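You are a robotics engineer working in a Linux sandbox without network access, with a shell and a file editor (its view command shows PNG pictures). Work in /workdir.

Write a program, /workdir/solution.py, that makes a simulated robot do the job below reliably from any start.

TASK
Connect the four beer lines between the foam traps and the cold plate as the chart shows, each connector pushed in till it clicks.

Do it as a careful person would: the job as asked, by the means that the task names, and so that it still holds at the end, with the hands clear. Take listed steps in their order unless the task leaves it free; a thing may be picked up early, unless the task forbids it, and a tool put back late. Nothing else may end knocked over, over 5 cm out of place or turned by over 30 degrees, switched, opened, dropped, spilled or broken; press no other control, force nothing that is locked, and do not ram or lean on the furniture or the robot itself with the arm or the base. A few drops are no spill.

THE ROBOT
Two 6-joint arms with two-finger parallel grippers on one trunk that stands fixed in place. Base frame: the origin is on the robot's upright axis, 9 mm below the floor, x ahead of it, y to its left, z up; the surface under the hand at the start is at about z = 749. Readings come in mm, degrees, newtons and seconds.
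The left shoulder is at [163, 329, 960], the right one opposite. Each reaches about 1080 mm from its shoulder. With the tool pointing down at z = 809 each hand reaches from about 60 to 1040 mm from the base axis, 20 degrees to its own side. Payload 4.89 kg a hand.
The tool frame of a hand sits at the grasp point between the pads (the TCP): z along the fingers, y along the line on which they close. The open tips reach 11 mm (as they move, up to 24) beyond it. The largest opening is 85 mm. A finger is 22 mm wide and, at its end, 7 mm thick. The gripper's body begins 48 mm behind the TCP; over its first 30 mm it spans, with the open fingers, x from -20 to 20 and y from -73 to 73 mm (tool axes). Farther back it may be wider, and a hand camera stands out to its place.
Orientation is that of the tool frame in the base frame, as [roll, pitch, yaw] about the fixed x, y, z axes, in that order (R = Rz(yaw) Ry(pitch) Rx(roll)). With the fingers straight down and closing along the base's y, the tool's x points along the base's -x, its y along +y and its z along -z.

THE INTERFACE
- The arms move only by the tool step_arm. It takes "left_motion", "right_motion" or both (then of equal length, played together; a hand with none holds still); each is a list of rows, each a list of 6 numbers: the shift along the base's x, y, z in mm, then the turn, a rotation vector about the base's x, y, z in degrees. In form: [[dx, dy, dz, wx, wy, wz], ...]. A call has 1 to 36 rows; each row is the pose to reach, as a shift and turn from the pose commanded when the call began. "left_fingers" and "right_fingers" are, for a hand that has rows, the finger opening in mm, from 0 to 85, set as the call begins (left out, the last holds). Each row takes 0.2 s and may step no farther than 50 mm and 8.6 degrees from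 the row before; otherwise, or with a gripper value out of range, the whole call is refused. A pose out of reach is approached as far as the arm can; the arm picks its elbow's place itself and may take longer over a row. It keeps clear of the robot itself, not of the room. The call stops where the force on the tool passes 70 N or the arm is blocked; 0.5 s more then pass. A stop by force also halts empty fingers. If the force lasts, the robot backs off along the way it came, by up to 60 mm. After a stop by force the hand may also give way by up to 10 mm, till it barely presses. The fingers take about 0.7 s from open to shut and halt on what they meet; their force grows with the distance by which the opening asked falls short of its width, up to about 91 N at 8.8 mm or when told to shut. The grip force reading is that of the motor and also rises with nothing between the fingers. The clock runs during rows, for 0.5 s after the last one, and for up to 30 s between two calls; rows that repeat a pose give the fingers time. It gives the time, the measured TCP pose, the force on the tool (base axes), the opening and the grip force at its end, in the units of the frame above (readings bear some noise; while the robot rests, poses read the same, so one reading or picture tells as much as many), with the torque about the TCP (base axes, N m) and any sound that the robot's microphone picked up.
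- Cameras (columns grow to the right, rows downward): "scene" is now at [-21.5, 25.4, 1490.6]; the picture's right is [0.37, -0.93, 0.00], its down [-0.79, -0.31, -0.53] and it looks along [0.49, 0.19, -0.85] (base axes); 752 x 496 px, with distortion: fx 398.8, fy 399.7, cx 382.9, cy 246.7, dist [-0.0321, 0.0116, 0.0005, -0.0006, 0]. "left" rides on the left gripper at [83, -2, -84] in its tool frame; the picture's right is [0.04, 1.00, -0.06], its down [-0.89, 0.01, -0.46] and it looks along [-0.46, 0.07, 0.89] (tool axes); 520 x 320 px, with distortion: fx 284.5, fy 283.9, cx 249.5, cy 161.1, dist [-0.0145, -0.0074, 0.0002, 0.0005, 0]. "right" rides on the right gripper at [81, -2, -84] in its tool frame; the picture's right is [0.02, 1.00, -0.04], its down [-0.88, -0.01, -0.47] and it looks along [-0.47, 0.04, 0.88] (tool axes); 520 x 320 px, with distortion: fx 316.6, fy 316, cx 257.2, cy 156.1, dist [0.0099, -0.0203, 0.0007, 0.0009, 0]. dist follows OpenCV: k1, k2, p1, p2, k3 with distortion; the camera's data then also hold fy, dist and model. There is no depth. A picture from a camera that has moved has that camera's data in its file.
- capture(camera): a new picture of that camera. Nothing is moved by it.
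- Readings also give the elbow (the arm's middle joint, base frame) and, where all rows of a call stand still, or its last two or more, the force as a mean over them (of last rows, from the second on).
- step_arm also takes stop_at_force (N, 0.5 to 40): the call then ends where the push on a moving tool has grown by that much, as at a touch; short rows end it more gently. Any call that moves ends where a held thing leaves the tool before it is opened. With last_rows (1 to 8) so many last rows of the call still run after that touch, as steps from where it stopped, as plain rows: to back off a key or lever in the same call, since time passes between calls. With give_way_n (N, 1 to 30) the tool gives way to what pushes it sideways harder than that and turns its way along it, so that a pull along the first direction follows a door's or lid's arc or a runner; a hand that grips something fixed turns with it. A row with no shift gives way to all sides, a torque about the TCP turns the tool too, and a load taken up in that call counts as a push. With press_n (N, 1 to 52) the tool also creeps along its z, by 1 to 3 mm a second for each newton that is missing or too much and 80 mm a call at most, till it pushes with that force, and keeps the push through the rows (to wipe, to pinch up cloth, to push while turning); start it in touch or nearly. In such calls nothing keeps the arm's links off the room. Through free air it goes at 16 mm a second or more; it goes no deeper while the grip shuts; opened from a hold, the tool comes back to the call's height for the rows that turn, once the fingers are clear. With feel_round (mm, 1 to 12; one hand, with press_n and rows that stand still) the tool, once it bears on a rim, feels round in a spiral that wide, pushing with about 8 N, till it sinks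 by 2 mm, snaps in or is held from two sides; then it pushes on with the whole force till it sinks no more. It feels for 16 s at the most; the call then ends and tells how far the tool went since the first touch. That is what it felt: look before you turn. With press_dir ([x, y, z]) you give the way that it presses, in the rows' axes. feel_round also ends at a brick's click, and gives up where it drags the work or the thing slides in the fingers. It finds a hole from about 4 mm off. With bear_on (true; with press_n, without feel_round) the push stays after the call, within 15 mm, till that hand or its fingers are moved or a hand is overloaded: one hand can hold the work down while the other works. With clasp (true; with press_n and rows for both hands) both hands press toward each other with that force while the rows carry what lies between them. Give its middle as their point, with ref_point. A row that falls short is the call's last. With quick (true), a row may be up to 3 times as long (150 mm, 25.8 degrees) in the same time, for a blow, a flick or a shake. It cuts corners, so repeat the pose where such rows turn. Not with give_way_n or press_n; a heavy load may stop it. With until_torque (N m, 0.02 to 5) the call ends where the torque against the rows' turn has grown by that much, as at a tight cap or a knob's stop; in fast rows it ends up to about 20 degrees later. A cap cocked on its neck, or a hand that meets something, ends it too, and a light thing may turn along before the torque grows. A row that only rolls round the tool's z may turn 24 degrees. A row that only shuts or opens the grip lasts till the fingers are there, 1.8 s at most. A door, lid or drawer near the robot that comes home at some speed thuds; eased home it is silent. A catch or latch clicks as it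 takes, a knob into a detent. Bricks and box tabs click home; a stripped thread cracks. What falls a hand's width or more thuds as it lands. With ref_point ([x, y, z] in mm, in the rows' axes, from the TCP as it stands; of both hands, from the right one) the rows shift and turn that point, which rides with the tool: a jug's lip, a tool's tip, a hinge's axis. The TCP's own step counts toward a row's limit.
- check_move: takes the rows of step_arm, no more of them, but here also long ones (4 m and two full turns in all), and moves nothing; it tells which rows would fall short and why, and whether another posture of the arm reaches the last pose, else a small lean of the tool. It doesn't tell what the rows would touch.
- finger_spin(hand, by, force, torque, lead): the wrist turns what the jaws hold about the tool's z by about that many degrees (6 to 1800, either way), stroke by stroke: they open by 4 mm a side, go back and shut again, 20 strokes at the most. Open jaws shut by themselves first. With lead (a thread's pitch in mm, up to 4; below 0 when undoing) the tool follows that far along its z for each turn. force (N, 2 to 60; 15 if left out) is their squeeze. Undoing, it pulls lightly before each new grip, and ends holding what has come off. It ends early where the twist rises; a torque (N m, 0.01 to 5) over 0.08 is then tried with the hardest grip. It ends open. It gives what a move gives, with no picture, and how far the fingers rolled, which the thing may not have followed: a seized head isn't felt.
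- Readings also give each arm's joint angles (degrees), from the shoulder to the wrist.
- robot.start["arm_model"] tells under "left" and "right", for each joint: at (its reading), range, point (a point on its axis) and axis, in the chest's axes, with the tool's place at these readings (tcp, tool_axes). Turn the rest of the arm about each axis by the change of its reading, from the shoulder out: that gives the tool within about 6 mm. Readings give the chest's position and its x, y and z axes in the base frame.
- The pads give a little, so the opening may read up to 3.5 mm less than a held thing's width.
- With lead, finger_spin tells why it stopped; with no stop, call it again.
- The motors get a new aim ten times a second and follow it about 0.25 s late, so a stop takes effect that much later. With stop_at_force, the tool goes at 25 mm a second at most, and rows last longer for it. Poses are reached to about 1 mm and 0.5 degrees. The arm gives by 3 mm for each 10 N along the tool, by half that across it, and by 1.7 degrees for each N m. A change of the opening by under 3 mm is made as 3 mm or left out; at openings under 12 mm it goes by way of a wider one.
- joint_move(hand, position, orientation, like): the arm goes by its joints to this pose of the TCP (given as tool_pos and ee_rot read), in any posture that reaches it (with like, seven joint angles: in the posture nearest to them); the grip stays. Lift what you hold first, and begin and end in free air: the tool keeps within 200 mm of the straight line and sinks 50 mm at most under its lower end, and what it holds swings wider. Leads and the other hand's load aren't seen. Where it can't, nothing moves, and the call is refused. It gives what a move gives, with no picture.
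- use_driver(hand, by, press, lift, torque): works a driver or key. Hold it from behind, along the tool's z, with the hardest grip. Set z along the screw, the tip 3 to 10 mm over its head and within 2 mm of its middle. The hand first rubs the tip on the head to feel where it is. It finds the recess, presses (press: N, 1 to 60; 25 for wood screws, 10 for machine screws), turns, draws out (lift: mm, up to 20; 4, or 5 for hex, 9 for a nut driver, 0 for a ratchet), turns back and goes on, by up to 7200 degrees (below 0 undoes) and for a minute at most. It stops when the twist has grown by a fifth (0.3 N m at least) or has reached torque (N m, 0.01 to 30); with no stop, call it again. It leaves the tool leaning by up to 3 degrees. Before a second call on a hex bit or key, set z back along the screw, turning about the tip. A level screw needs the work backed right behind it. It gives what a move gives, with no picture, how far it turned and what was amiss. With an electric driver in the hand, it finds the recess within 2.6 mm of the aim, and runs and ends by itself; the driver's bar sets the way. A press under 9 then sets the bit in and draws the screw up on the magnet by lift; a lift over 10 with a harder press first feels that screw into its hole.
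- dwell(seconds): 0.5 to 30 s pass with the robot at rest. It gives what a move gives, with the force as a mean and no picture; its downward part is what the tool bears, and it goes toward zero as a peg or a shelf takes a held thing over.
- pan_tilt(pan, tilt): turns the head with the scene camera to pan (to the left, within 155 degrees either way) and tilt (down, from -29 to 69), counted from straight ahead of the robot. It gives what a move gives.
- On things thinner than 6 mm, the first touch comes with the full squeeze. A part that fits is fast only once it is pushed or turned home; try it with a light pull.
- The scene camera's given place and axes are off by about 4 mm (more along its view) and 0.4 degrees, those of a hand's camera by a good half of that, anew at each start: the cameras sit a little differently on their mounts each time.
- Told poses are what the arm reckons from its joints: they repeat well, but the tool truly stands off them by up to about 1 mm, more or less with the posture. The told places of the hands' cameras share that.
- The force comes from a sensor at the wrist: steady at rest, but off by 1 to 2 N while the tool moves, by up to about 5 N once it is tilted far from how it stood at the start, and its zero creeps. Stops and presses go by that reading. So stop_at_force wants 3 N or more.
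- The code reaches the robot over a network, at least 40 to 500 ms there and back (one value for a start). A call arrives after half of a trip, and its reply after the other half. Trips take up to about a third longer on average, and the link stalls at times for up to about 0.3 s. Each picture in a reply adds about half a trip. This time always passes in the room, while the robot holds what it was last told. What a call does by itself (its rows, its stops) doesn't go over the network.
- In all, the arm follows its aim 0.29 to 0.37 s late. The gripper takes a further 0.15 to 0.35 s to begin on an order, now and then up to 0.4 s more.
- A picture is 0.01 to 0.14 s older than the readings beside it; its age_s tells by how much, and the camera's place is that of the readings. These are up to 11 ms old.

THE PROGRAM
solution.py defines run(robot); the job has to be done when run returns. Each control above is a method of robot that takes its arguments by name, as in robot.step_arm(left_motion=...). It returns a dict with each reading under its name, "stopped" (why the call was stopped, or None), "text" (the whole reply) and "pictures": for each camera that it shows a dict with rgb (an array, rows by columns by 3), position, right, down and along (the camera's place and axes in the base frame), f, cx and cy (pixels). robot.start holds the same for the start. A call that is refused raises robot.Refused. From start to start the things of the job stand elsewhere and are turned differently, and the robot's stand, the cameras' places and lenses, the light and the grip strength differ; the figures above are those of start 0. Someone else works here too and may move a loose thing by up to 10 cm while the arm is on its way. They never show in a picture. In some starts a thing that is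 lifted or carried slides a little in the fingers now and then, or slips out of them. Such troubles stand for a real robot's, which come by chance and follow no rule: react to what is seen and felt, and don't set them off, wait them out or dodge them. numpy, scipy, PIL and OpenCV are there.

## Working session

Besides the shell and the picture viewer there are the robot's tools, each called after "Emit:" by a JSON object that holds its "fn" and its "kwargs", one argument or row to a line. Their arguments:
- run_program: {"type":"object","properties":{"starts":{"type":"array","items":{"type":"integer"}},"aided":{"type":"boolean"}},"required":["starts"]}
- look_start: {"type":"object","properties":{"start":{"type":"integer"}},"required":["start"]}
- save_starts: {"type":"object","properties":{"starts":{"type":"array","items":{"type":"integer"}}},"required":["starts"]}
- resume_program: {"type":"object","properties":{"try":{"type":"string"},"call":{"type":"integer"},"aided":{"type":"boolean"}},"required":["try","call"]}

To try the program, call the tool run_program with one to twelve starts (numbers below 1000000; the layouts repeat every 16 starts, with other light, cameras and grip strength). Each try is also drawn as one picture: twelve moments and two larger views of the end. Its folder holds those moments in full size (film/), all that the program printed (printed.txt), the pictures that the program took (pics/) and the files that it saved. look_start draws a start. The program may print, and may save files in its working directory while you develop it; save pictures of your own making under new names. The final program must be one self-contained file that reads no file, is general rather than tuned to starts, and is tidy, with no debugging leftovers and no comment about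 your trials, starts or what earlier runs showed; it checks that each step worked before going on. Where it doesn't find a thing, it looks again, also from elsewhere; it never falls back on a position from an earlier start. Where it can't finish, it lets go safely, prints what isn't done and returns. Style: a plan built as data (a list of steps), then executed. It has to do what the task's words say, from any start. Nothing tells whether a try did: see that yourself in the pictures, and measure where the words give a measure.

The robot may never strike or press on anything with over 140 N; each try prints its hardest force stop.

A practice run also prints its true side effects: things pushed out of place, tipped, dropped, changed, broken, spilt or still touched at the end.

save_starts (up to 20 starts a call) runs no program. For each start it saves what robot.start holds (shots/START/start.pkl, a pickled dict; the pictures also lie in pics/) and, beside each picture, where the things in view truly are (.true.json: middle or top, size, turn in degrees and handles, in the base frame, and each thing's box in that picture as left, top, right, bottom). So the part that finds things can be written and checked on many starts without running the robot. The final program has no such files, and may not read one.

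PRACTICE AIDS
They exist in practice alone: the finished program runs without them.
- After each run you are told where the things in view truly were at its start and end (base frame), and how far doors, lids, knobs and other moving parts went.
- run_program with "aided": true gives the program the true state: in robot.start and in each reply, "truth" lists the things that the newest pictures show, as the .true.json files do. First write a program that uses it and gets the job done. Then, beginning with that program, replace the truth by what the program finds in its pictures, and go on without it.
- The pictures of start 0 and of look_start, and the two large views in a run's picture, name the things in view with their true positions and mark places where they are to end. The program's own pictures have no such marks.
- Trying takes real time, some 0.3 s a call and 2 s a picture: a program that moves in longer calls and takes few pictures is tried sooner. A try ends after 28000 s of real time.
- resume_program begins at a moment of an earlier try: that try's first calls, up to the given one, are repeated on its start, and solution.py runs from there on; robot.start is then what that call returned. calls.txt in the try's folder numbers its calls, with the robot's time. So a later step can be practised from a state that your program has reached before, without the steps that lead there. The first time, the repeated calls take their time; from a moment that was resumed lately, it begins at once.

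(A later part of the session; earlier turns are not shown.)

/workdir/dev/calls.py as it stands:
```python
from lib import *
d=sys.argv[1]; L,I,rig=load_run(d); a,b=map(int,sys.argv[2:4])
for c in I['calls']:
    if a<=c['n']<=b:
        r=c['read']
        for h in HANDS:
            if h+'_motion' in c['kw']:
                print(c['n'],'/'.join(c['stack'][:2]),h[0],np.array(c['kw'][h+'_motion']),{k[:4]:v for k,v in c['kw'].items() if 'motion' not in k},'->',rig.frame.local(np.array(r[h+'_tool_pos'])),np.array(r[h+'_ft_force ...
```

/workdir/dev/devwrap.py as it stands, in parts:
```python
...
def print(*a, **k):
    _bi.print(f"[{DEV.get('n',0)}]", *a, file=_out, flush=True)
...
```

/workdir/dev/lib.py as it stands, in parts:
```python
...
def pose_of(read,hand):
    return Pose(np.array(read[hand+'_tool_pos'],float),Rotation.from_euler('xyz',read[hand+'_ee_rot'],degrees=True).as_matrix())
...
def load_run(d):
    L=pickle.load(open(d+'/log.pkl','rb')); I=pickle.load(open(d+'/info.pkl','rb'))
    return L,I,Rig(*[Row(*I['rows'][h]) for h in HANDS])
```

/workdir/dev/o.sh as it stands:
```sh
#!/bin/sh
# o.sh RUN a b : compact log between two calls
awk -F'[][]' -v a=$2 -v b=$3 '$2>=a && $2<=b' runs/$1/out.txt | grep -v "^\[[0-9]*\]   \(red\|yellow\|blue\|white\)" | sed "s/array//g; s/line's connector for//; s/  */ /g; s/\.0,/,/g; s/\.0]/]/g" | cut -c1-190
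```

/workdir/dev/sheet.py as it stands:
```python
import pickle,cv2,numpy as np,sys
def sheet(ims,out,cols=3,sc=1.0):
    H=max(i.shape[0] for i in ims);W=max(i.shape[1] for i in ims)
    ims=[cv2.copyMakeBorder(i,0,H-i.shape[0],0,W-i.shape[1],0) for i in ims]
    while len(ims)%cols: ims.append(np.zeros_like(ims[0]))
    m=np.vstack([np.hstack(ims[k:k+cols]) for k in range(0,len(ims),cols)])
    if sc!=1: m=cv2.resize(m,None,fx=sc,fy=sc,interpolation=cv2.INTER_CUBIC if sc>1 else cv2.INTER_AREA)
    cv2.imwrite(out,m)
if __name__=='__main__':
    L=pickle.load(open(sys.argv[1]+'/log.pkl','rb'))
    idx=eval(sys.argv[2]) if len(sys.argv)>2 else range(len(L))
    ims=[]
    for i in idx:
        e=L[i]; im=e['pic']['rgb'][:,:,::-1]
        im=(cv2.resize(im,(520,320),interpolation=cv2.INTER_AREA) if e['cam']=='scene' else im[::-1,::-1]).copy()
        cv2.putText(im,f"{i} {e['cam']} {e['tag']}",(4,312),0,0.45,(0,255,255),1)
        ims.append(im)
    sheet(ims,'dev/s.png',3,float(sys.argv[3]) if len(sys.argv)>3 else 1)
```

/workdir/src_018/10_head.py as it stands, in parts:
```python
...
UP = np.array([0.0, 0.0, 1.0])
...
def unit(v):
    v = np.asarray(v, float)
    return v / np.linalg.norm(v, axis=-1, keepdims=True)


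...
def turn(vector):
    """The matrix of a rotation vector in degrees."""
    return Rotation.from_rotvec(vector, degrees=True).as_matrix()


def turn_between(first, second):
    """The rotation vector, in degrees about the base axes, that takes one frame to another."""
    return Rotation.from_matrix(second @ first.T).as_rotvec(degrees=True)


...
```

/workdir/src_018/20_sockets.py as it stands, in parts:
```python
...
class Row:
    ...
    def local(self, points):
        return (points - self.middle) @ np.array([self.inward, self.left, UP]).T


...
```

View /workdir/runs/019_start63/film.png

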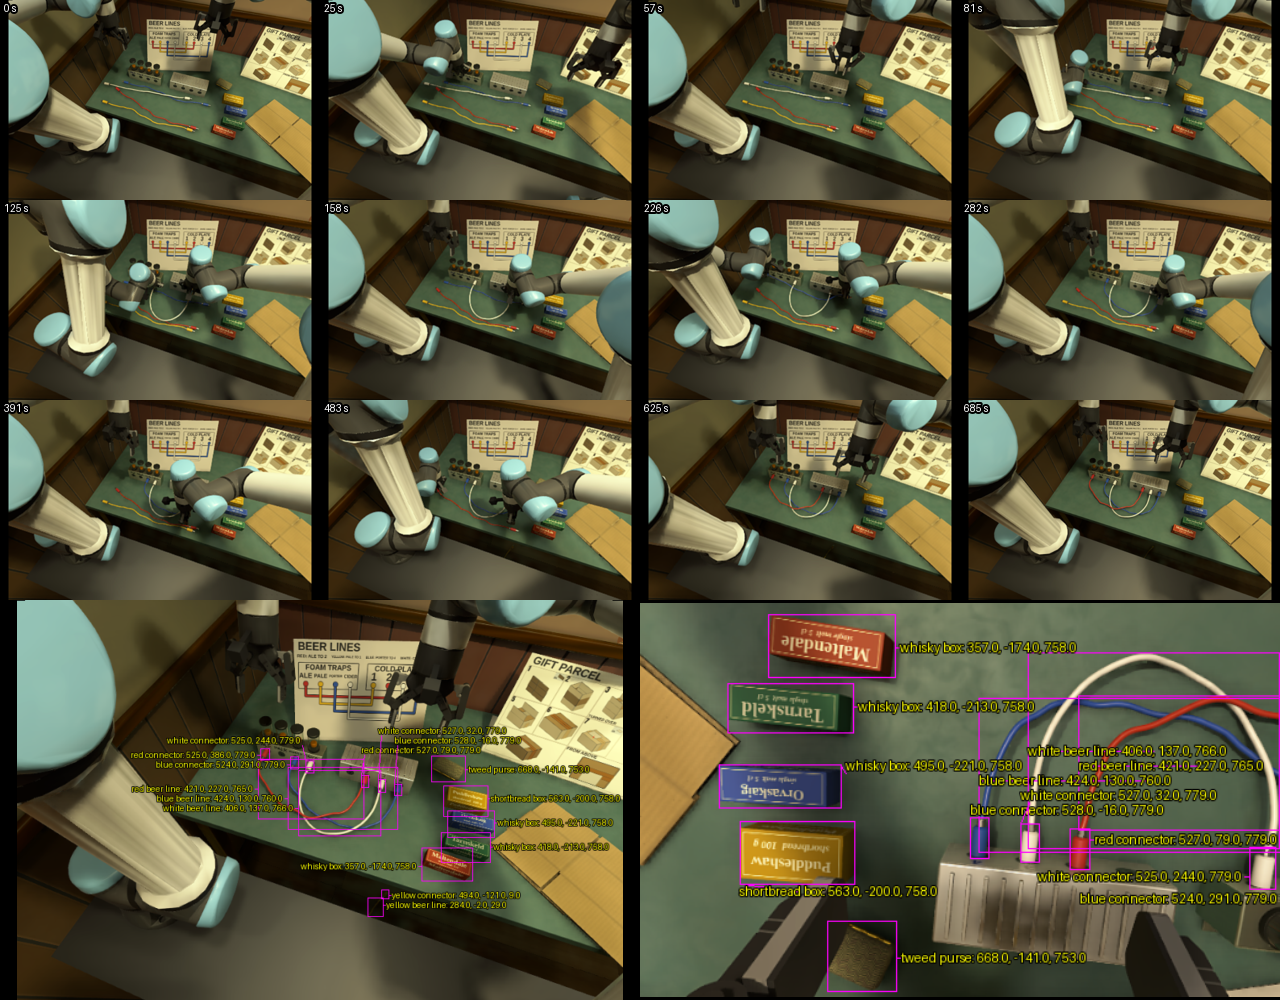

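```bash
cd /workdir && dev/o.sh 019_start63 222 297 | cut -c1-200; python3 dev/calls.py runs/019_start63 284 295 | cut -c1-200; echo; dev/o.sh 019_start70 294 334 | cut -c1-200; python3 dev/calls.py runs/019_start70 306 332 | cut -c1-200; cat dev/t_close.py
```

```text
[222] push+ 45 -9.7 [-32.9 -2. 1.5] ['snap']
[223] push+ 0 -10.0 [-6. 1.8 -3.5] ['snap']
[226] gap 15.2 [-0.5 1.8 -0.3] 7.0
[228] push+ 0 7.0 [-0.2 0.8 -0.5] ['snap']
[228] STEP try it with a light pull
[229] pull 7.0 [ 0.1 0.1 -0.5] ['snap'] True
[236] plan red 13.1 [(11, 0.2), None] [('red', 'right', 7.8, 11, 2.9)]
[236] plan yellow 16.7 [(16, 1.4), None] [('yellow', 'right', 7.8, 0, 6.5)]
[236] STEP take the red socket 2
[239] close (([335.7, -32.1, 748.9]), ([-0.3, 1. , 0. ]), 0, 1.5) (11, 21.6, 3.4) [([423, 439, 749], 90), ([336, -35, 749], 90)]
[241] took 10.0 22.0 [1.2 0.9 1.6] [ 0.6 2.2 10. 0.1 -0.1 -0.4]
[243] Trying again: could not take the red socket 2: the fingers stand 22 mm apart, 10 mm above their place
[248] plan red 16.5 [(11, 0.2), None] [('red', 'right', 7.8, 11, 5.8)]
[248] plan yellow 16.7 [(16, 1.4), None] [('yellow', 'right', 7.8, 11, 6.5)]
[248] STEP take the red socket 2
[251] close (([335.8, -32.4, 748.9]), ([-0.2, 0.8, 0. ]), 0, 1.5) (11, 21.6, 6.5) [([423, 439, 749], 90), ([336, -35, 749], 90)]
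[256] took 9.7 0.0 [ 0.2 1.4 10. ] [ 0.9 2.8 13.6 0.3 0. 0.2]
[258] Trying again: could not take the red socket 2: the fingers stand 0 mm apart, 10 mm above their place
[263] plan red 19.7 [(11, 0.2), None] [('red', 'right', 3.5, 11, 8.1)]
[263] plan yellow 16.5 [(16, 1.4), None] [('yellow', 'right', 7.8, 11, 5.9)]
[263] STEP take the yellow socket 1
[266] close (([317.6, -20.3, 748.9]), ([ 0.3, -2.9, 0. ]), 0, 1.42) (0, 29.6, 6.5) [([325, 469, 749], 90), ([318, -19, 749], 90)]
[272] took 11.2 20.4 [ 0.3 -0.1 1.4] [ 0.7 1.1 11.2 0.1 -0.4 0.2]
[274] Trying again: could not take the yellow socket 1: the fingers stand 20 mm apart, 11 mm above their place
[279] plan red 19.3 [(11, 0.2), None] [('red', 'right', 3.5, 11, 7.4)]
[279] plan yellow 19.1 [(16, 1.4), None] [('yellow', 'right', 3.5, 11, 7.2)]
[279] STEP take the yellow socket 1
[282] close (([303.7, 130.5, 744.6]), ([-0.5, -0.1, 0. ]), 4, 0.87) (11, 17, 0.5) [([325, 469, 749], 90), ([317, -20, 749], 90)]
[287] took 0.1 5.6 [ 0.7 0.5 -0.1] [ 0.5 -0.2 0.2 0.4 0. -0.2]
[287] STEP lay the yellow socket 1 in the clear
[289] lay [ -86.6 -245.8 26.6] [ 85.3 -86.3 0. 0. -0. 11.1]
284 settle/land r [-0.5 -0.8  0.2  0.   0.1 -0.2] {} -> [-238.1  -43.8   41.8] [0.6 0.4 0. ] 17.6  
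285 land/close_on r [  1.3  -2.4 -15.4   0.    0.2  -0.3] {'stop': 7} -> [-236.3  -46.6   26.5] [0.8 0.3 0.1] 17.6  
286 close_on/take r [ 0.  0.  0. -0. -0. -0.] {'righ': 3.5} -> [-236.3  -46.5   26.6] [0.9 0.3 0.1] 5.6  
287 close_on/take r [0. 0. 0. 0. 0. 0.] {} -> [-236.3  -46.5   26.6] [ 0.7  0.5 -0.1] 5.6  
288 haul/lift r [ -4.6  13.2 159.2   0.    0.    0. ] {'stop': 16} -> [-241.4  -33.   185.5] [ 0.9  0.9 -0.6] 5.6  
290 haul/lay_down r [ 129.8 -167.     0.     0.4    0.1   10.9] {'stop': 16} -> [-112.6 -200.6  185.6] [ 0.3  0.6 -0.7] 5.6  
291 lay_down/move_clear r [ -26.3   44.9 -105.5    0.    -0.     0. ] {'stop': 8} -> [-138.7 -155.5   80.3] [ 0.4  0.5 -0.3] 5.6  
292 lay_down/move_clear r [-13.1  22.4 -52.8   0.    0.    0. ] {'stop': 8} -> [-148.7 -136.4   36.7] [1.7 0.7 2.9] 5.6  stopped in row 12 (right hand)
293 set_fingers/rise r [0. 0. 0. 0. 0. 0.] {'righ': 17.0} -> [-149.9 -136.5   36.5] [-1.2 -0.3  1. ] 16.4  
294 rise/lay_down r [-1.7  2.8 88.5  0.   0.   0. ] {'stop': 8} -> [-150.9 -134.1  124.9] [ 0.4  0.4 -0.4] 16.4 thud, thud 

[294] push+ 32 13.3 [-21.9 -3.5 1.9] ['snap']
[295] push+ 0 13.4 [-1.6 -0.5 0.6] ['snap']
[295] STEP try it with a light pull
[296] pull 13.3 [-1.1 -0.3 1.6] ['snap'] True
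[303] plan yellow 15.6 [(31, 1.9), None] [('yellow', 'right', 3.5, 11, 3.2)]
[303] STEP take the yellow socket 1
[306] close (([285.4, 78.8, 737.7]), ([ 2. , -0.2, 0. ]), 4, 0.62) (11, 21, 0.6) []
[310] took -0.1 15.5 [-1.2 0.3 2.3] [-0.1 -0.6 -0.2 0.3 0.2 0.2]
[312] Trying again: could not take the yellow socket 1: the fingers stand 16 mm apart, -0 mm above their place
[317] plan yellow 17.9 [(31, 1.9), None] [('yellow', 'right', 3.5, 11, 3.8)]
[317] STEP take the yellow socket 1
[320] close (([287.7, 95. , 737.7]), ([ 0.5, -0. , 0. ]), -4, 0.71) (11, 21, 0.6) []
[324] took -0.6 5.5 [-1.3 -0.5 1.9] [ 0.9 -0.5 -0.6 0.1 -0. -0.3]
[324] STEP lay the yellow socket 1 in the clear
[326] lay [ -50.5 -257.9 25.8] [137.8 -34.3 0. 0. 0. 41.4]
307 close_on/take r [  0.  -12.3 -87.8  -0.   -0.    4. ] {'righ': 21.0} -> [-254.6 -112.    42.6] [-0.7  0.   2.3] 20.7  
308 land/close_on r [ -0.2  -3.2 -16.2   0.1   0.1   0.2] {'stop': 7} -> [-255.2 -115.7   26.3] [-1.3 -0.5  2. ] 20.7  
309 close_on/take r [ 0.  0.  0.  0. -0. -0.] {'righ': 3.5} -> [-255.3 -115.7   26.2] [-1.3  0.4  2.1] 15.5  
310 close_on/take r [0. 0. 0. 0. 0. 0.] {} -> [-255.3 -115.7   26.2] [-1.2  0.3  2.3] 15.5  
311 set_fingers/rise r [0. 0. 0. 0. 0. 0.] {'righ': 21.0} -> [-255.3 -115.7   26.2] [-1.2  0.1  2.1] 21.1  
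312 rise/close_on r [ 0.1  3.4 98.6  0.   0.   0. ] {'stop': 8} -> [-255.1 -112.6  124.9] [-0.8  0.3  1.6] 21.1  
314 travel/park r [162.5 -40.1 182.5  21.7  22.9  94.3] {'righ': 21.0} -> [ -96.9 -165.8  307.4] [-0.9 -0.2  1.7] 21.1  
315 set_fingers/travel r [0. 0. 0. 0. 0. 0.] {'righ': 85.0} -> [ -96.3 -165.7  307.5] [-0.9  0.4  1.4] 85.1  
319 travel/see_piece r [-160.    68.2 -177.6  -22.   -22.7  -95.3] {'righ': 36.0} -> [-250.   -84.1  129.4] [-0.2 -0.8  2.2] 35.9  
321 close_on/take r [  0.6 -12.3 -87.8   0.   -0.   -4. ] {'righ': 21.0} -> [-250.8  -96.5   42.3] [-0.4  0.2  2. ] 20.7  
322 land/close_on r [  0.1  -2.7 -15.9   0.    0.1  -0.3] {'stop': 7} -> [-250.   -99.8   25.8] [-1.4 -0.6  1.8] 20.7  
323 close_on/take r [ 0.  0.  0.  0. -0. -0.] {'righ': 3.5} -> [-250.   -99.8   25.8] [-1.2 -0.3  1.9] 5.5  
324 close_on/take r [0. 0. 0. 0. 0. 0.] {} -> [-250.   -99.8   25.8] [-1.3 -0.5  1.9] 5.5  
325 haul/lift r [  1.6  13.9 158.4   0.    0.    0. ] {'stop': 16} -> [-247.8  -86.1  184.3] [-0.3 -0.3  0.7] 5.5  
327 haul/lay_down r [ 181.5 -112.9    0.     0.1    0.    41.2] {'stop': 16} -> [ -76.1 -213.1  184.2] [-0.7 -0.1  1.4] 5.5  
328 lay_down/move_clear r [ -29.6   42.8 -105.5    0.    -0.     0. ] {'stop': 8} -> [-102.  -167.8   79. ] [-0.4 -0.1  1.4] 5.5  
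329 lay_down/move_clear r [-14.8  21.4 -52.8   0.    0.    0. ] {'stop': 8} -> [-113.1 -148.    34.3] [ 1.1 -0.7  4.7] 5.5  stopped in row 12 (right hand)
330 set_fingers/rise r [0. 0. 0. 0. 0. 0.] {'righ': 21.0} -> [-113.  -148.2   34.9] [-0.6 -0.9  3.9] 20.7  
331 rise/lay_down r [-1.9  2.8 90.9  0.   0.   0. ] {'stop': 8} -> [-115.4 -145.7  124.2] [-1.4 -0.6  1.7] 20.7 thud, thud 
# t_close.py RUN n1 n2 ... : picture and its top view, by call number
from lib import *
d=sys.argv[1]; L,I,rig=load_run(d); ims=[]; tc={}
for e in [e for e in L if 'survey' in e['stack']][:2]:
    tc[e['cam']]=TopView(rig.frame,*WORK_AREA,2.0).add(View(e['pic'],e['corr']),hiding(e['read'],rig))
for n in map(int,sys.argv[2:]):
    e=min(L,key=lambda e:abs(e['n']-n)); v=View(e['pic'],e['corr'])
    if 'survey' in e['stack']:
        top=TopView(rig.frame,*WORK_AREA,2.0); sc=1.34
        for f in L:
            if 'survey' in f['stack'] and abs(f['n']-e['n'])<=1: top.add(View(f['pic'],f['corr']),hiding(f['read'],rig),tc[f['cam']])
    else:
        m=rig.frame.local(pose_of(e['read'],e['cam']).position)[:2]; top=TopView(rig.frame,m-140,m+140,1.0); sc=1.14
        top.add(v,hiding(e['read'],rig),tc[e['cam']])
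    im=e['pic']['rgb'][::-1,::-1,::-1].copy(); cv2.putText(im,e['tag'],(4,312),0,.45,(0,255,255))
    ims+=[im,draw_top(top,[p for c in COLOURS for p in top.connectors(c)],sc=sc)]
sheet(ims,'dev/s.png',4,0.9)
```

```bash
cd /workdir && python3 dev/t_close.py runs/019_start63 235 236 239 266 && cp dev/s.png dev/s2.png && python3 dev/t_close.py runs/019_start70 56 57 302 303 306 320; ls runs/019_start63/film
```

```text
00_0s.png
01_25s.png
02_57s.png
03_81s.png
04_125s.png
05_158s.png
06_226s.png
07_282s.png
08_391s.png
09_483s.png
10_625s.png
11_685s.png
```

View /workdir/dev/s2.png

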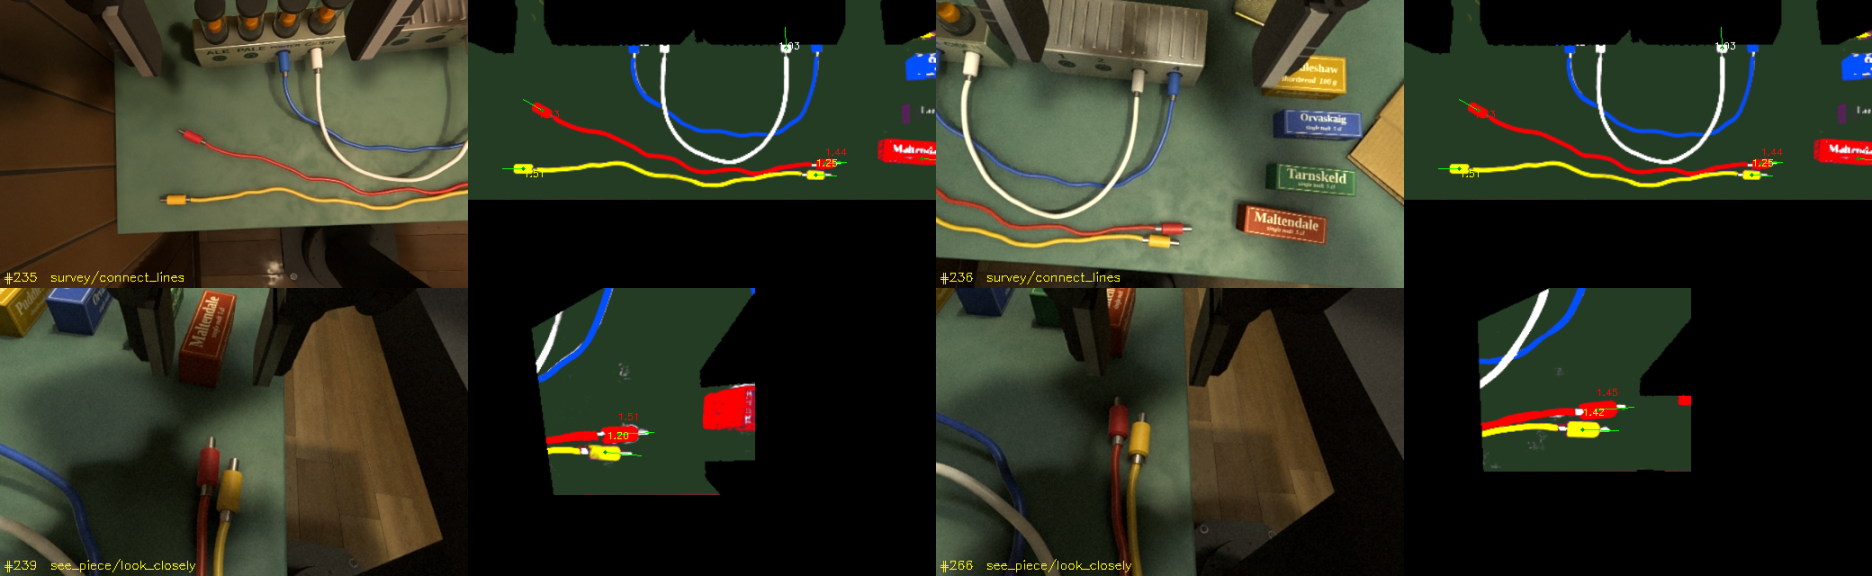

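View /workdir/dev/s.png

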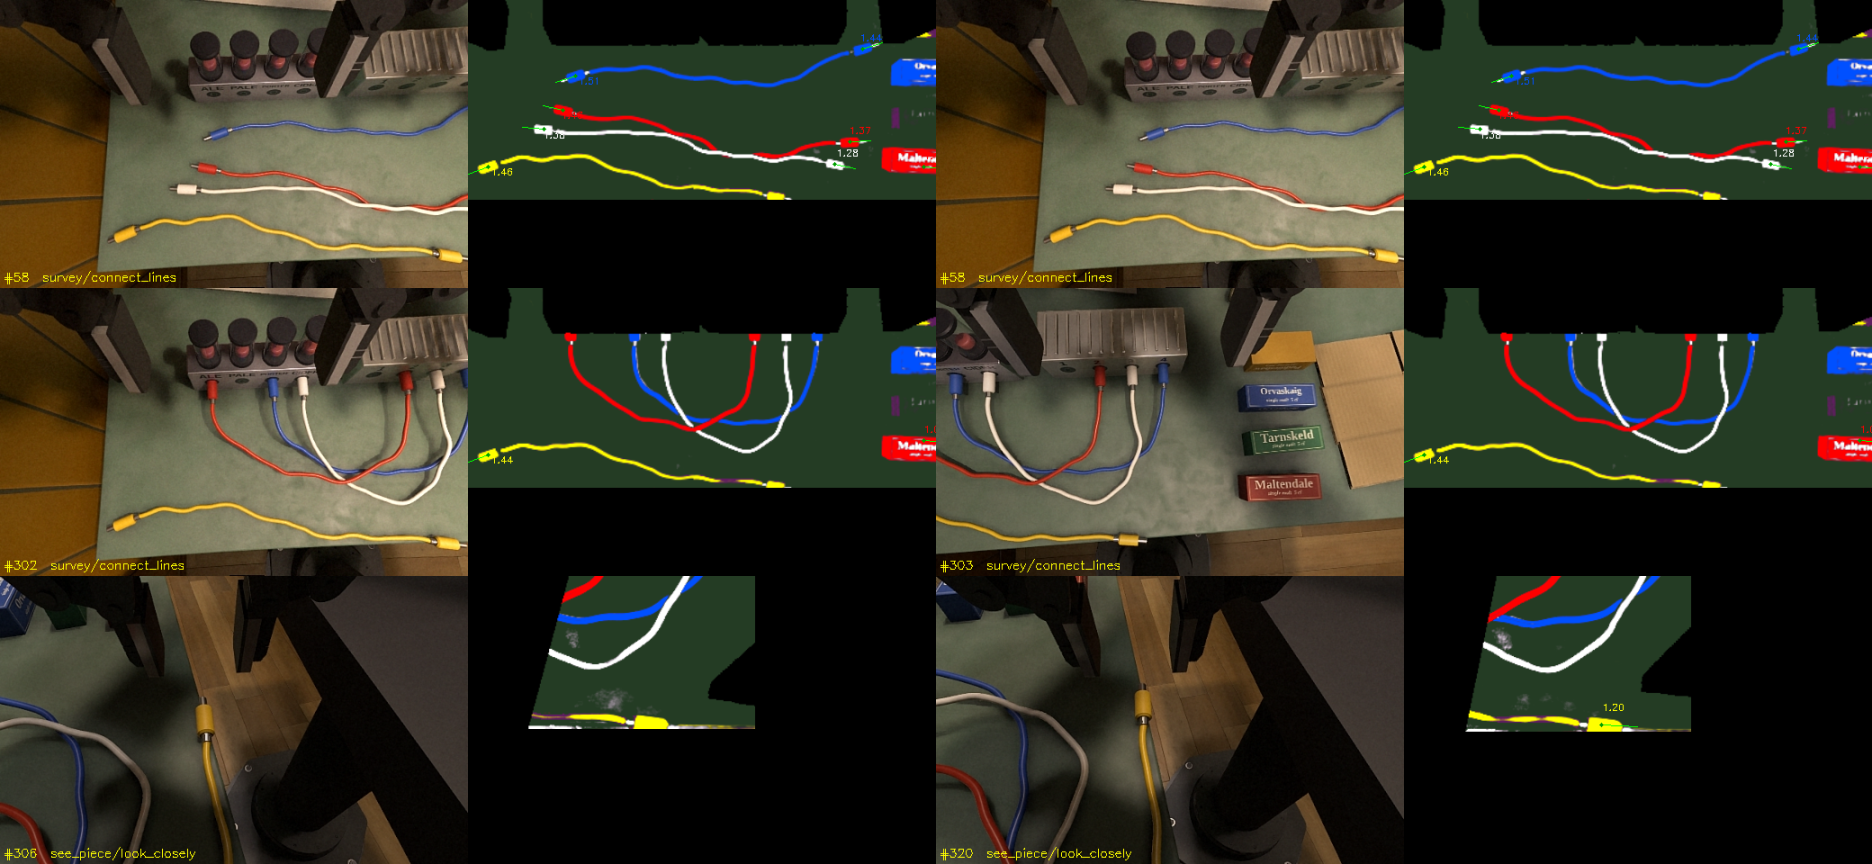

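```bash
cd /workdir && sed -n 284,296p runs/019_start63/calls.txt | cut -c1-150; cat > solution.py <<'EOF'
import numpy as np
def run(robot):
    def look():
        r=robot.capture(camera='scene'); r2=robot.capture(camera='left')
        print([(t['name'][:9],t['centre']) for t in (r.get('truth') or [])+(r2.get('truth') or []) if 'yellow' in t['name']])
    look()
    for m,parts in (([-4.6,13.2,159.2,0,0,0],3),([129.8,-167,0,.4,.1,10.9],3),([-26.3,44.9,-105.5,0,0,0],2),([-10,18,-42,0,0,0],1)):
        for p in range(parts):
            robot.step_arm(right_motion=[(np.array(m)/parts*(k+1)/4).tolist() for k in range(4)],stop_at_force=16); look()
EOF
```

```text
284 421.1 s step_arm
285 423.1 s step_arm
286 425.5 s step_arm
287 426.5 s step_arm
288 433.8 s step_arm
289 434.0 s check_move
290 443.7 s step_arm
291 449.4 s step_arm
292 452.6 s step_arm
293 454.0 s step_arm
294 458.3 s step_arm
295 458.5 s check_move
296 461.8 s step_arm
```

Emit:
{"fn": "resume_program", "kwargs": {
  "try": "019_start63",
  "call": 287,
  "aided": true
}}

```text
start 63: the program ran to its end; ended at 462 s after 29 calls; force stops 0; side effects: yellow line is still touched; white line is still touched; picture: runs/020_start63/film.png
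truly, at the start (base frame, mm): red beer line middle [360.0, 209.0, 745.0]; red connector middle [428.0, 444.0, 749.0], turned 156.0 degrees; red connector middle [336.0, -34.0, 749.0], turned -178.0 degrees; yellow beer line middle [318.0, 225.0, 745.0]; yellow connector middle [325.0, 470.0, 749.0], turned -173.0 degrees; yellow connector middle [319.0, -19.0, 749.0], turned -3.0 degrees; blue beer line middle [487.0, 176.0, 747.0]; blue connector middle [491.0, 420.0, 749.0], turned 0.0 degrees; blue connector middle [493.0, -68.0, 749.0], turned -177.0 degrees; white beer line middle [466.0, 281.0, 750.0]; white connector middle [444.0, 527.0, 749.0], turned 6.0 degrees; white connector middle [501.0, 38.0, 749.0], turned -172.0 degrees; line chart middle [782.0, 172.0, 868.0], turned -73.0 degrees; tweed purse middle [668.0, -141.0, 753.0]; shortbread box middle [563.0, -200.0, 758.0], turned -88.0 degrees; whisky box middle [495.0, -221.0, 758.0], turned -87.0 degrees
truly, at the end (base frame, mm): red beer line middle [352.0, 207.0, 745.0]; red connector middle [420.0, 441.0, 749.0], turned 153.0 degrees; red connector middle [335.0, -36.0, 749.0], turned -177.0 degrees; yellow beer line middle [322.0, 71.0, 721.0]; yellow connector middle [201.0, 137.0, 569.0], turned -26.0 degrees; yellow connector middle [480.0, -83.0, 749.0], turned -155.0 degrees; blue beer line middle [423.0, 132.0, 760.0]; blue connector middle [524.0, 291.0, 779.0], turned -92.0 degrees; white beer line middle [406.0, 139.0, 760.0]; white connector middle [525.0, 244.0, 779.0], turned -90.0 degrees; white connector middle [527.0, 32.0, 779.0], turned -90.0 degrees; whisky box middle [357.0, -174.0, 758.0], turned -93.0 degrees; whisky box middle [418.0, -213.0, 758.0], turned -90.0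 degrees; whisky box middle [495.0, -221.0, 758.0], turned -87.0 degrees; shortbread box middle [563.0, -200.0, 758.0], turned -88.0 degrees; line chart middle [782.0, 172.0, 868.0], turned -73.0 degrees
[('yellow be', [315.0, 225.0, 745.0]), ('yellow co', [326.0, 469.0, 749.0]), ('yellow co', [316.0, -19.0, 749.0]), ('yellow be', [315.0, 225.0, 745.0]), ('yellow co', [326.0, 469.0, 749.0]), ('yellow co', [316.0, -19.0, 749.0])]
[('yellow be', [310.0, 228.0, 767.0]), ('yellow co', [331.0, 466.0, 749.0]), ('yellow co', [322.0, -6.0, 752.0]), ('yellow be', [310.0, 228.0, 767.0]), ('yellow co', [331.0, 466.0, 749.0]), ('yellow co', [322.0, -6.0, 752.0])]
[('yellow be', [304.0, 228.0, 799.0]), ('yellow co', [328.0, 455.0, 750.0]), ('yellow co', [325.0, 22.0, 760.0]), ('yellow be', [304.0, 228.0, 799.0]), ('yellow co', [328.0, 455.0, 750.0]), ('yellow co', [325.0, 22.0, 760.0])]
[('yellow be', [300.0, 227.0, 837.0]), ('yellow co', [319.0, 439.0, 752.0]), ('yellow co', [336.0, 41.0, 799.0]), ('yellow be', [300.0, 227.0, 837.0]), ('yellow co', [319.0, 439.0, 752.0]), ('yellow co', [334.0, 41.0, 798.0])]
[('yellow be', [328.0, 170.0, 837.0]), ('yellow co', [303.0, 383.0, 752.0]), ('yellow co', [385.0, -11.0, 798.0]), ('yellow be', [328.0, 170.0, 838.0]), ('yellow co', [303.0, 383.0, 752.0]), ('yellow co', [388.0, -12.0, 799.0])]
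[('yellow be', [360.0, 113.0, 837.0]), ('yellow co', [303.0, 321.0, 752.0]), ('yellow co', [435.0, -62.0, 797.0]), ('yellow be', [360.0, 113.0, 837.0]), ('yellow co', [303.0, 321.0, 752.0]), ('yellow co', [438.0, -63.0, 798.0])]
[('yellow be', [396.0, 54.0, 837.0]), ('yellow co', [316.0, 255.0, 752.0]), ('yellow co', [486.0, -114.0, 798.0]), ('yellow be', [395.0, 54.0, 837.0]), ('yellow co', [316.0, 255.0, 752.0]), ('yellow co', [486.0, -115.0, 798.0])]
[('yellow be', [380.0, 79.0, 796.0]), ('yellow co', [296.0, 292.0, 749.0]), ('yellow co', [480.0, -103.0, 759.0]), ('yellow be', [380.0, 79.0, 796.0]), ('yellow co', [296.0, 292.0, 749.0]), ('yellow co', [480.0, -103.0, 759.0])]
[('yellow be', [340.0, 71.0, 749.0]), ('yellow co', [225.0, 171.0, 598.0]), ('yellow be', [338.0, 59.0, 745.0]), ('yellow co', [230.0, 122.0, 582.0])]
[('yellow be', [322.0, 73.0, 722.0]), ('yellow co', [200.0, 153.0, 572.0]), ('yellow co', [480.0, -83.0, 749.0]), ('yellow be', [322.0, 72.0, 722.0]), ('yellow co', [201.0, 144.0, 570.0]), ('yellow co', [480.0, -83.0, 749.0])]
```

```bash
cd /workdir && cat > dev/t_lay.py <<'EOF'
# how the far end of a loose line moves in a lay-down
from lib import *
import re
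for d in sys.argv[1:]:
    try: L,I,rig=load_run(d)
    except Exception: continue
    C={c['n']:c for c in I['calls']}; S=[e for e in L if 'survey' in e['stack']]
    def ends(es,c):
        T={tuple(t['centre']) for e in es for t in e['truth'] or [] if t['name']==c+' connector'}; out=[]
        for p in T:
            p=rig.frame.local(np.array(p))
            if all(np.linalg.norm(p-q)>10 for q in out): out.append(p)
        return out
    for l in open(d+'/out.txt'):
        m=re.match(r"\[(\d+)\] STEP lay the (\w+)",l)
        if not m: continue
        n,c=int(m[1]),m[2]
        if n not in C: continue
        h='left' if 'left_motion' in C[n]['kw'] else 'right'
        rel=next((x for x in I['calls'] if x['n']>n and 'rise' in x['stack']),None)
        if not rel or 'lay_down' not in rel['stack']: continue
        a,b=pose_of(C[n]['read'],h),pose_of(rel['read'],h); G0,G1=rig.frame.local(a.position),rig.frame.local(b.position); t=turn_between(a.axes,b.axes)[2]
        E0,E1=ends([e for e in S if e['n']<n][-2:],c),ends([e for e in S if e['n']>n][:2],c)
        if len(E0)!=2 or len(E1)!=2: continue
        (N0,F0),(N1,F1)=sorted(E0,key=lambda p:np.linalg.norm(p-G0)),sorted(E1,key=lambda p:np.linalg.norm(p-G1))
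        if F0[2]>30: print(d[5:],n,c,'tied',G1[:2].round(),'near end off',(N1-G1)[:2].round(),N1[2].round()); continue
        f=F0[:2].copy(); Lt=np.linalg.norm(f-G0[:2])
        for g in np.linspace(G0[:2],G1[:2],20): f=g+Lt*unit(f-g)
        R=G1+turn(t*UP)@(F0-G0)
        print(d[5:],n,c,h[0],C[n]['read'][h+'_finger_gap'],'G',G0[:2].round(),(G1-G0)[:2].round(),'turn',round(t),'F',F0[:2].round(),'moved',(F1-F0)[:2].round(),'tract',(f-F0[:2]).round(),'rigid',(R-F0)[:2].round(),'near off',(N1-G1)[:2].round())
EOF
python3 dev/t_lay.py runs/01[2-9]* | sed 's/\. / /g; s/\.\]/]/g; s/  */ /g; s/\[ /[/g' | cut -c1-170
```

```text
012_start0 83 blue r 5.1 G [-33 -171] [-105 22] turn -8 F [-32 272] moved [3 8] tract [1 9] rigid [-46 18] near off [3 -48]
012_start0 113 blue l 15.7 G [-37 275] [-42 -5] turn 1 F [-135 -196] moved [-4 -14] tract [-2 -11] rigid [-30 -7] near off [7 7]
012_start0 181 red l 15.7 G [-118 224] [-48 -63] turn 10 F [-81 -260] moved [11 -45] tract [8 -56] rigid [35 -49] near off [-3 8]
012_start0 232 white r 15.7 G [-182 -196] [2 31] turn 4 F [-143 288] moved [7 18] tract [2 31] rigid [-34 32] near off [-1 -11]
012_start1 67 red r 16.1 G [-109 -192] [2 99] turn 7 F [-99 293] moved [14 91] tract [2 99] rigid [-54 97] near off [-0 -10]
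012_start1 93 blue l 5.3 G [-40 173] [-50 -120] turn -8 F [-40 -273] moved [29 -103] tract [8 -116] rigid [-114 -116] near off [17 44]
012_start13 115 blue r 16.4 G [-90 -221] [-65 19] turn 4 F [-58 247] moved [9 -0] tract [1 10] rigid [-102 20] near off [-1 -23]
012_start2 117 white l 15.1 G [-114 182] [-55 -10] turn 3 F [-144 -297] moved [0 -5] tract [-0 -10] rigid [-28 -11] near off [1 8]
013_start0 69 blue l 15.7 G [-33 279] [-38 -19] turn 7 F [-20 -217] moved [4 -15] tract [1 -16] rigid [24 -13] near off [0 -6]
013_start0 329 yellow l 15.7 G [-205 191] [36 40] turn 44 F [-225 -296] moved [-8 40] tract [3 42] rigid [383 165] near off [-2 -6]
013_start1 69 blue l 16.1 G [-33 200] [-42 31] turn 23 F [-40 -273] moved [-3 40] tract [-1 32] rigid [146 67] near off [4 22]
013_start1 193 white l 16.1 G [-173 281] [49 -39] turn -2 F [-162 -213] moved [-6 -33] tract [-1 -38] rigid [32 -39] near off [-8 2]
013_start1 262 yellow l 15.6 G [-190 251] [68 -19] turn 6 F [-237 -228] moved [-7 -4] tract [-1 -7] rigid [115 -21] near off [-10 16]
013_start2 67 red l 15.1 G [-25 294] [-116 -59] turn 5 F [-142 -162] moved [-5 -24] tract [-10 -73] rigid [-80 -66] near off [-1 36]
013_start8 150 red l 8.4 G [-40 204] [-41 -29] turn 1 F [-24 -237] moved [-3 -25] tract [2 -25] rigid [-33 -29] near off [10 29]
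013_start8 168 red r 15.6 G [-26 -259] [-104 9] turn -4 F [-71 205] moved [17 -3] tract [-0 8] rigid [-71 11] near off [3 -4]
014_start12 66 red l 13.9 G [-33 178] [-73 43] turn 17 F [-42 -300] moved [-6 45] tract [-3 47] rigid [68 62] near off [11 9]
014_start12 265 yellow r 15.6 G [-155 -280] [-36 21] turn -7 F [-224 210] moved [2 24] tract [-3 25] rigid [20 26] near off [1 7]
014_start12 340 blue l 15.3 G [-76 221] [-43 16] turn 10 F [-137 -255] moved [-11 4] tract [1 13] rigid [41 13] near off [3 -5]
014_start14 194 blue l 5.7 G [-60 163] [-34 8] turn 16 F [-165 -224] moved [-9 -3] tract [0 0] rigid [78 -6] near off [52 59]
014_start14 213 blue l 5.7 G [-110 101] [-21 8] turn 11 F [-174 -226] moved [-0 5] tract [1 4] rigid [43 1] near off [41 141]
014_start15 445 yellow l 4.8 G [-62 152] [-66 75] turn 5 F [-180 -206] moved [-5 53] tract [12 59] rigid [-37 67] near off [42 34]
014_start15 609 yellow tied [-147 -209] near end off [-17 -10] 9.0
014_start16 66 blue l 15.7 G [-31 279] [-41 5] turn 7 F [-22 -216] moved [-1 5] tract [-0 7] rigid [24 10] near off [0 -6]
014_start16 84 blue r 15.7 G [-32 -204] [-97 -5] turn -8 F [-71 278] moved [4 -10] tract [-0 -6] rigid [-33 -4] near off [9 -11]
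014_start16 259 yellow l 15.7 G [-204 189] [36 42] turn 47 F [-224 -296] moved [-6 40] tract [3 45] rigid [395 180] near off [2 -4]
014_start26 248 white l 15.6 G [-134 236] [-24 -14] turn 1 F [-40 -244] moved [5 -6] tract [2 -8] rigid [-12 -12] near off [2 -5]
014_start26 324 blue r 15.6 G [-96 -186] [-72 -0] turn 5 F [-78 281] moved [3 -14] tract [-1 -8] rigid [-112 -0] near off [-2 -21]
014_start8 71 red r 15.6 G [-28 -246] [-47 -21] turn 5 F [-28 233] moved [4 -25] tract [-1 -23] rigid [-91 -23] near off [4 8]
014_start8 89 red l 15.6 G [-36 190] [-39 17] turn 22 F [-71 -259] moved [-4 24] tract [0 16] rigid [131 37] near off [7 22]
014_start8 200 yellow l 15.6 G [-126 309] [4 -103] turn 23 F [-46 -152] moved [26 -28] tract [19 -100] rigid [178 -35] near off [-22 50]
014_start8 219 yellow l 15.6 G [-140 248] [39 -26] turn 12 F [-20 -180] moved [1 -2] tract [8 -34] rigid [126 8] near off [-9 25]
014_start8 239 yellow r 5.6 G [-90 -118] [-41 -31] turn -57 F [-110 246] moved [-24 0] tract [-0 -31] rigid [275 -181] near off [66 -66]
014_start8 261 red r 15.6 G [-50 -250] [-43 -11] turn 0 F [-47 230] moved [2 -16] tract [-1 -13] rigid [-39 -11] near off [-2 6]
014_start8 554 white l 15.6 G [-178 229] [58 -6] turn 15 F [-214 -252] moved [-3 4] tract [0 2] rigid [187 2] near off [-13 11]
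014_start9 126 blue l 13.3 G [-32 193] [-133 29] turn 14 F [-62 -276] moved [2 39] tract [-4 39] rigid [-16 36] near off [9 21]
014_start9 316 white l 5.6 G [-43 167] [-60 23] turn 9 F [-153 -240] moved [-29 18] tract [2 11] rigid [2 11] near off [55 -8]
014_start9 337 white l 6.0 G [-101 193] [-24 8] turn 3 F [-182 -222] moved [2 4] tract [1 4] rigid [-2 4] near off [54 -4]
014_start9 425 white l 6.0 G [-133 203] [-27 -0] turn 6 F [-172 -212] moved [-0 1] tract [-0 -2] rigid [19 -2] near off [57 21]
015_start26 69 blue r 5.4 G [-101 -152] [-66 -6] turn -1 F [-78 285] moved [5 -24] tract [-2 -14] rigid [-55 -7] near off [-3 -51]
015_start26 430 blue l 16.7 G [-38 106] [-122 115] turn 2 F [-225 -197] moved [70 64] tract [19 65] rigid [-112 109] near off [116 114]
015_start26 554 yellow l 15.6 G [-243 238] [39 -24] turn 8 F [-238 -231] moved [-210 197] tract [-1 -23] rigid [104 -19] near off [-33 165]
015_start8 71 red r 15.6 G [-29 -248] [-47 -21] turn 6 F [-28 233] moved [3 -26] tract [-1 -23] rigid [-96 -23] near off [5 10]
015_start8 89 red l 15.2 G [-36 189] [-39 18] turn 22 F [-71 -259] moved [-6 24] tract [0 17] rigid [129 37] near off [7 22]
015_start8 194 yellow l 15.6 G [-125 308] [-8 -115] turn 24 F [-53 -156] moved [32 -33] tract [21 -109] rigid [172 -47] near off [-23 50]
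015_start8 258 blue tied [-140 -233] near end off [-4 3] 8.0
015_start9 86 blue l 5.6 G [-46 18] [-109 99] turn 17 F [-55 -274] moved [-63 98] tract [-17 111] rigid [-23 109] near off [-12 195]
015_start9 260 red tied [-89 -245] near end off [-6 15] 8.0
015_start9 333 red tied [-93 -247] near end off [2 15] 7.0
016_start26 69 white l 15.6 G [-134 236] [-24 -14] turn 2 F [-40 -244] moved [4 -9] tract [2 -8] rigid [-8 -11] near off [2 -4]
016_start26 180 blue r 5.4 G [-96 -135] [-71 -5] turn -5 F [-72 267] moved [10 -11] tract [-2 -15] rigid [-36 -8] near off [67 -47]
016_start26 494 blue r 5.1 G [-137 -12] [-6 -63] turn 1 F [-28 300] moved [-229 -577] tract [-19 -59] rigid [-10 -62] near off [99 85]
016_start26 517 blue r 15.6 G [-251 -277] [47 73] turn 57 F [-45 10] moved [-17 136] tract [51 70] rigid [-288 115] near off [-14 -0]
016_start8 71 red r 15.6 G [-29 -249] [-47 -21] turn 6 F [-28 233] moved [3 -26] tract [-1 -23] rigid [-95 -23] near off [4 11]
016_start8 89 red l 15.2 G [-36 188] [-38 19] turn 22 F [-71 -259] moved [-6 24] tract [1 17] rigid [133 38] near off [6 23]
016_start8 252 yellow l 15.9 G [-128 307] [-6 -113] turn 23 F [-55 -155] moved [35 -37] tract [20 -108] rigid [171 -46] near off [-12 39]
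016_start8 270 red l 15.6 G [-61 220] [-35 -36] turn 3 F [-76 -235] moved [-7 -26] tract [0 -36] rigid [-13 -36] near off [-1 10]
016_start8 289 yellow l 15.6 G [-142 224] [-3 -47] turn 45 F [-20 -192] moved [-4 -22] tract [13 -42] rigid [256 161] near off [-20 42]
016_start8 307 yellow l 15.6 G [-158 209] [23 -11] turn 24 F [-25 -214] moved [1 -2] tract [5 -16] rigid [183 80] near off [-8 21]
016_start8 325 yellow r 5.6 G [-92 -156] [-51 -4] turn -51 F [-143 219] moved [-11 22] tract [-0 -0] rigid [261 -104] near off [23 -87]
016_start8 611 white l 15.6 G [-180 230] [82 14] turn 14 F [-213 -252] moved [-19 38] tract [4 26] rigid [203 21] near off [-2 7]
016_start9 80 blue l 5.6 G [-45 17] [-110 100] turn 13 F [-56 -274] moved [-64 97] tract [-17 111] rigid [-41 105] near off [-4 195]
016_start9 318 blue l 14.8 G [-61 232] [-80 -3] turn 9 F [-81 -212] moved [-1 -16] tract [-0 1] rigid [-9 -0] near off [-3 9]
016_start9 447 blue l 5.6 G [-176 182] [45 12] turn 3 F [-88 -243] moved [-20 3] tract [-1 5] rigid [64 17] near off [3 50]
018_start24 83 red r 15.6 G [-30 -246] [-58 -14] turn 7 F [-27 234] moved [6 -20] tract [-1 -17] rigid [-117 -17] near off [-1 8]
018_start24 101 red l 15.3 G [-34 194] [-40 13] turn 21 F [-88 -251] moved [-4 20] tract [1 10] rigid [126 24] near off [12 26]
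018_start24 234 yellow l 15.6 G [-135 308] [13 -103] turn 23 F [-51 -155] moved [9 -81] tract [19 -102] rigid [189 -32] near off [-10 36]
018_start24 253 yellow r 15.6 G [-44 -244] [-113 -17] turn 0 F [-131 242] moved [2 -8] tract [0 -10] rigid [-116 -18] near off [-10 8]
018_start24 549 white l 15.3 G [-177 229] [57 -18] turn 29 F [-220 -248] moved [-8 -4] tract [-1 -9] rigid [293 20] near off [-8 15]
018_start25 88 blue l 5.6 G [-44 15] [-147 102] turn 3 F [-52 -274] moved [-63 131] tract [-28 124] rigid [-134 102] near off [51 190]
018_start25 269 blue r 15.6 G [-127 -155] [32 -56] turn 1 F [-146 342] moved [-8 -64] tract [4 -58] rigid [23 -57] near off [3 5]
018_start25 481 white l 15.2 G [-79 220] [-14 23] turn 9 F [-152 -243] moved [-2 20] tract [3 21] rigid [57 17] near off [-3 -3]
018_start26 71 blue r 5.4 G [-101 -152] [-67 -6] turn -2 F [-78 285] moved [5 -25] tract [-2 -15] rigid [-55 -7] near off [-3 -52]
018_start26 166 white r 16.0 G [-41 -256] [-126 -14] turn 2 F [-131 231] moved [11 -15] tract [-0 -7] rigid [-145 -18] near off [-3 6]
018_start28 69 red l 14.4 G [-35 167] [-132 29] turn 47 F [-46 -303] moved [-0 58] tract [-6 43] rigid [215 170] near off [6 26]
018_start28 248 red l 5.8 G [-208 169] [41 13] turn -6 F [-63 -243] moved [-16 0] tract [-0 1] rigid [-1 1] near off [-0 49]
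018_start29 70 red r 15.7 G [-75 -171] [-66 -66] turn -10 F [-157 307] moved [6 -60] tract [5 -59] rigid [17 -59] near off [-10 -4]
018_start29 171 white l 16.0 G [-111 152] [19 96] turn 5 F [-93 -336] moved [-30 88] tract [-1 96] rigid [58 99] near off [-5 -7]
018_start29 271 red r 17.3 G [-47 -304] [-40 69] turn 13 F [-61 153] moved [-3 22] tract [1 68] rigid [-143 54] near off [-50 -48]
018_start31 397 white r 5.5 G [-158 -65] [-34 -36] turn -3 F [-71 323] moved [-114 -28] tract [-11 -42] rigid [-13 -42] near off [-3 -93]
018_start58 70 white l 5.7 G [-85 148] [-23 -13] turn 5 F [-41 -245] moved [9 -7] tract [1 -10] rigid [10 -8] near off [-49 83]
018_start58 90 blue l 15.6 G [-53 258] [-101 19] turn -1 F [-87 -224] moved [10 14] tract [-1 22] rigid [-110 20] near off [10 0]
018_start58 372 white r 5.7 G [-50 -160] [-83 -29] turn 18 F [-155 217] moved [89 -81] tract [2 -15] rigid [-192 -79] near off [99 -40]
018_start58 391 white r 5.3 G [-79 -217] [-25 -35] turn 18 F [-66 136] moved [-17 -32] tract [-3 -37] rigid [-134 -48] near off [22 -59]
019_start24 75 red r 16.0 G [-29 -247] [-57 -4] turn 10 F [-28 233] moved [6 -10] tract [-1 -7] rigid [-140 -10] near off [0 9]
019_start24 93 red l 15.3 G [-34 204] [-42 4] turn 21 F [-86 -242] moved [-5 10] tract [0 1] rigid [125 16] near off [14 25]
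019_start24 195 red r 15.6 G [-103 -237] [-60 -27] turn 15 F [-48 232] moved [11 -34] tract [-7 -37] rigid [-186 -30] near off [-1 10]
019_start24 338 yellow l 15.6 G [-135 308] [13 -103] turn 21 F [-52 -155] moved [1 -101] tract [19 -101] rigid [175 -41] near off [-7 16]
019_start24 442 white l 15.3 G [-177 228] [81 16] turn 3 F [-216 -252] moved [-4 35] tract [5 29] rigid [102 15] near off [-7 12]
019_start25 83 blue l 5.6 G [-43 16] [-148 103] turn 3 F [-52 -274] moved [-64 118] tract [-28 125] rigid [-133 103] near off [35 191]
019_start25 268 blue r 15.2 G [-126 -158] [31 -53] turn 0 F [-161 338] moved [-0 -59] tract [5 -55] rigid [27 -53] near off [3 5]
019_start29 151 red r 15.7 G [-76 -172] [-80 -42] turn -10 F [-157 307] moved [6 -39] tract [3 -35] rigid [0 -35] near off [-3 -4]
019_start29 285 white l 16.0 G [-114 165] [9 82] turn 10 F [-98 -318] moved [-36 75] tract [-2 82] rigid [91 92] near off [-4 -5]
019_start29 393 white l 5.2 G [-252 25] [37 -21] turn -68 F [-145 -187] moved [-166 303] tract [14 -31] rigid [-225 11] near off [71 -191]
019_start29 413 white l 5.2 G [-247 70] [32 -28] turn -58 F [-144 -187] moved [10 530] tract [12 -35] rigid [-236 7] near off [50 -185]
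019_start29 432 white r 16.0 G [-167 -151] [-1 -60] turn 10 F [-134 343] moved [2 -58] tract [-4 -60] rigid [-90 -62] near off [1 9]
019_start60 69 red l 14.4 G [-33 167] [-140 29] turn 62 F [-36 -300] moved [-4 69] tract [-8 48] rigid [273 274] near off [2 28]
019_start60 261 red r 15.2 G [-85 -218] [-80 -18] turn -6 F [-184 255] moved [-3 -5] tract [1 -8] rigid [-30 -10] near off [0 2]
019_start61 151 blue r 15.9 G [-98 -241] [-58 19] turn 5 F [-57 247] moved [13 -0] tract [1 10] rigid [-101 21] near off [1 -2]
019_start61 258 white l 15.5 G [-121 196] [16 52] turn 0 F [-108 -289] moved [-32 46] tract [-1 52] rigid [12 52] near off [-3 -5]
019_start61 302 white l 15.5 G [-119 187] [22 37] turn 7 F [-165 -287] moved [-2 6] tract [5 39] rigid [81 35] near off [-9 -18]
019_start61 368 white l 15.9 G [-98 203] [16 57] turn 1 F [-200 -285] moved [1 61] tract [12 58] rigid [21 56] near off [-6 -5]
019_start61 388 red r 15.5 G [-138 -133] [-3 -114] turn 3 F [-109 356] moved [-13 -113] tract [-6 -113] rigid [-29 -113] near off [4 2]
019_start63 287 yellow r 5.6 G [-236 -46] [86 -90] turn 11 F [-211 285] moved [165 -591] tract [6 -94] rigid [24 -91] near off [-287 108]
019_start64 69 blue l 15.7 G [-31 279] [-40 4] turn 8 F [-21 -216] moved [-2 5] tract [-0 6] rigid [32 11] near off [0 -5]
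019_start64 87 blue r 15.7 G [-32 -205] [-96 -4] turn -8 F [-70 278] moved [4 -9] tract [-0 -6] rigid [-32 -4] near off [7 -8]
019_start64 346 yellow l 15.7 G [-204 187] [44 43] turn 63 F [-224 -297] moved [-8 49] tract [4 46] rigid [487 289] near off [3 -0]
019_start72 75 red r 15.7 G [-28 -246] [-46 -21] turn 5 F [-28 233] moved [4 -25] tract [-1 -23] rigid [-88 -23] near off [4 8]
019_start72 93 red l 15.7 G [-35 189] [-40 18] turn 21 F [-70 -258] moved [-9 24] tract [0 16] rigid [126 36] near off [8 23]
019_start72 305 blue tied [-116 -216] near end off [-65 -16] 9.0
019_start72 364 yellow l 15.7 G [-126 309] [14 -93] turn 7 F [-82 -163] moved [-9 -89] tract [8 -93] rigid [71 -84] near off [-7 12]
019_start72 459 white l 15.7 G [-177 229] [80 15] turn 1 F [-218 -252] moved [-2 32] tract [5 27] rigid [84 14] near off [-6 10]
019_start73 84 blue l 5.3 G [-39 140] [-124 44] turn 9 F [-63 -278] moved [-11 54] tract [-6 53] rigid [-58 45] near off [6 71]
019_start74 66 blue r 5.0 G [-105 -121] [-61 -5] turn -10 F [-77 286] moved [1 -28] tract [-2 -13] rigid [11 -17] near off [-12 -80]
```

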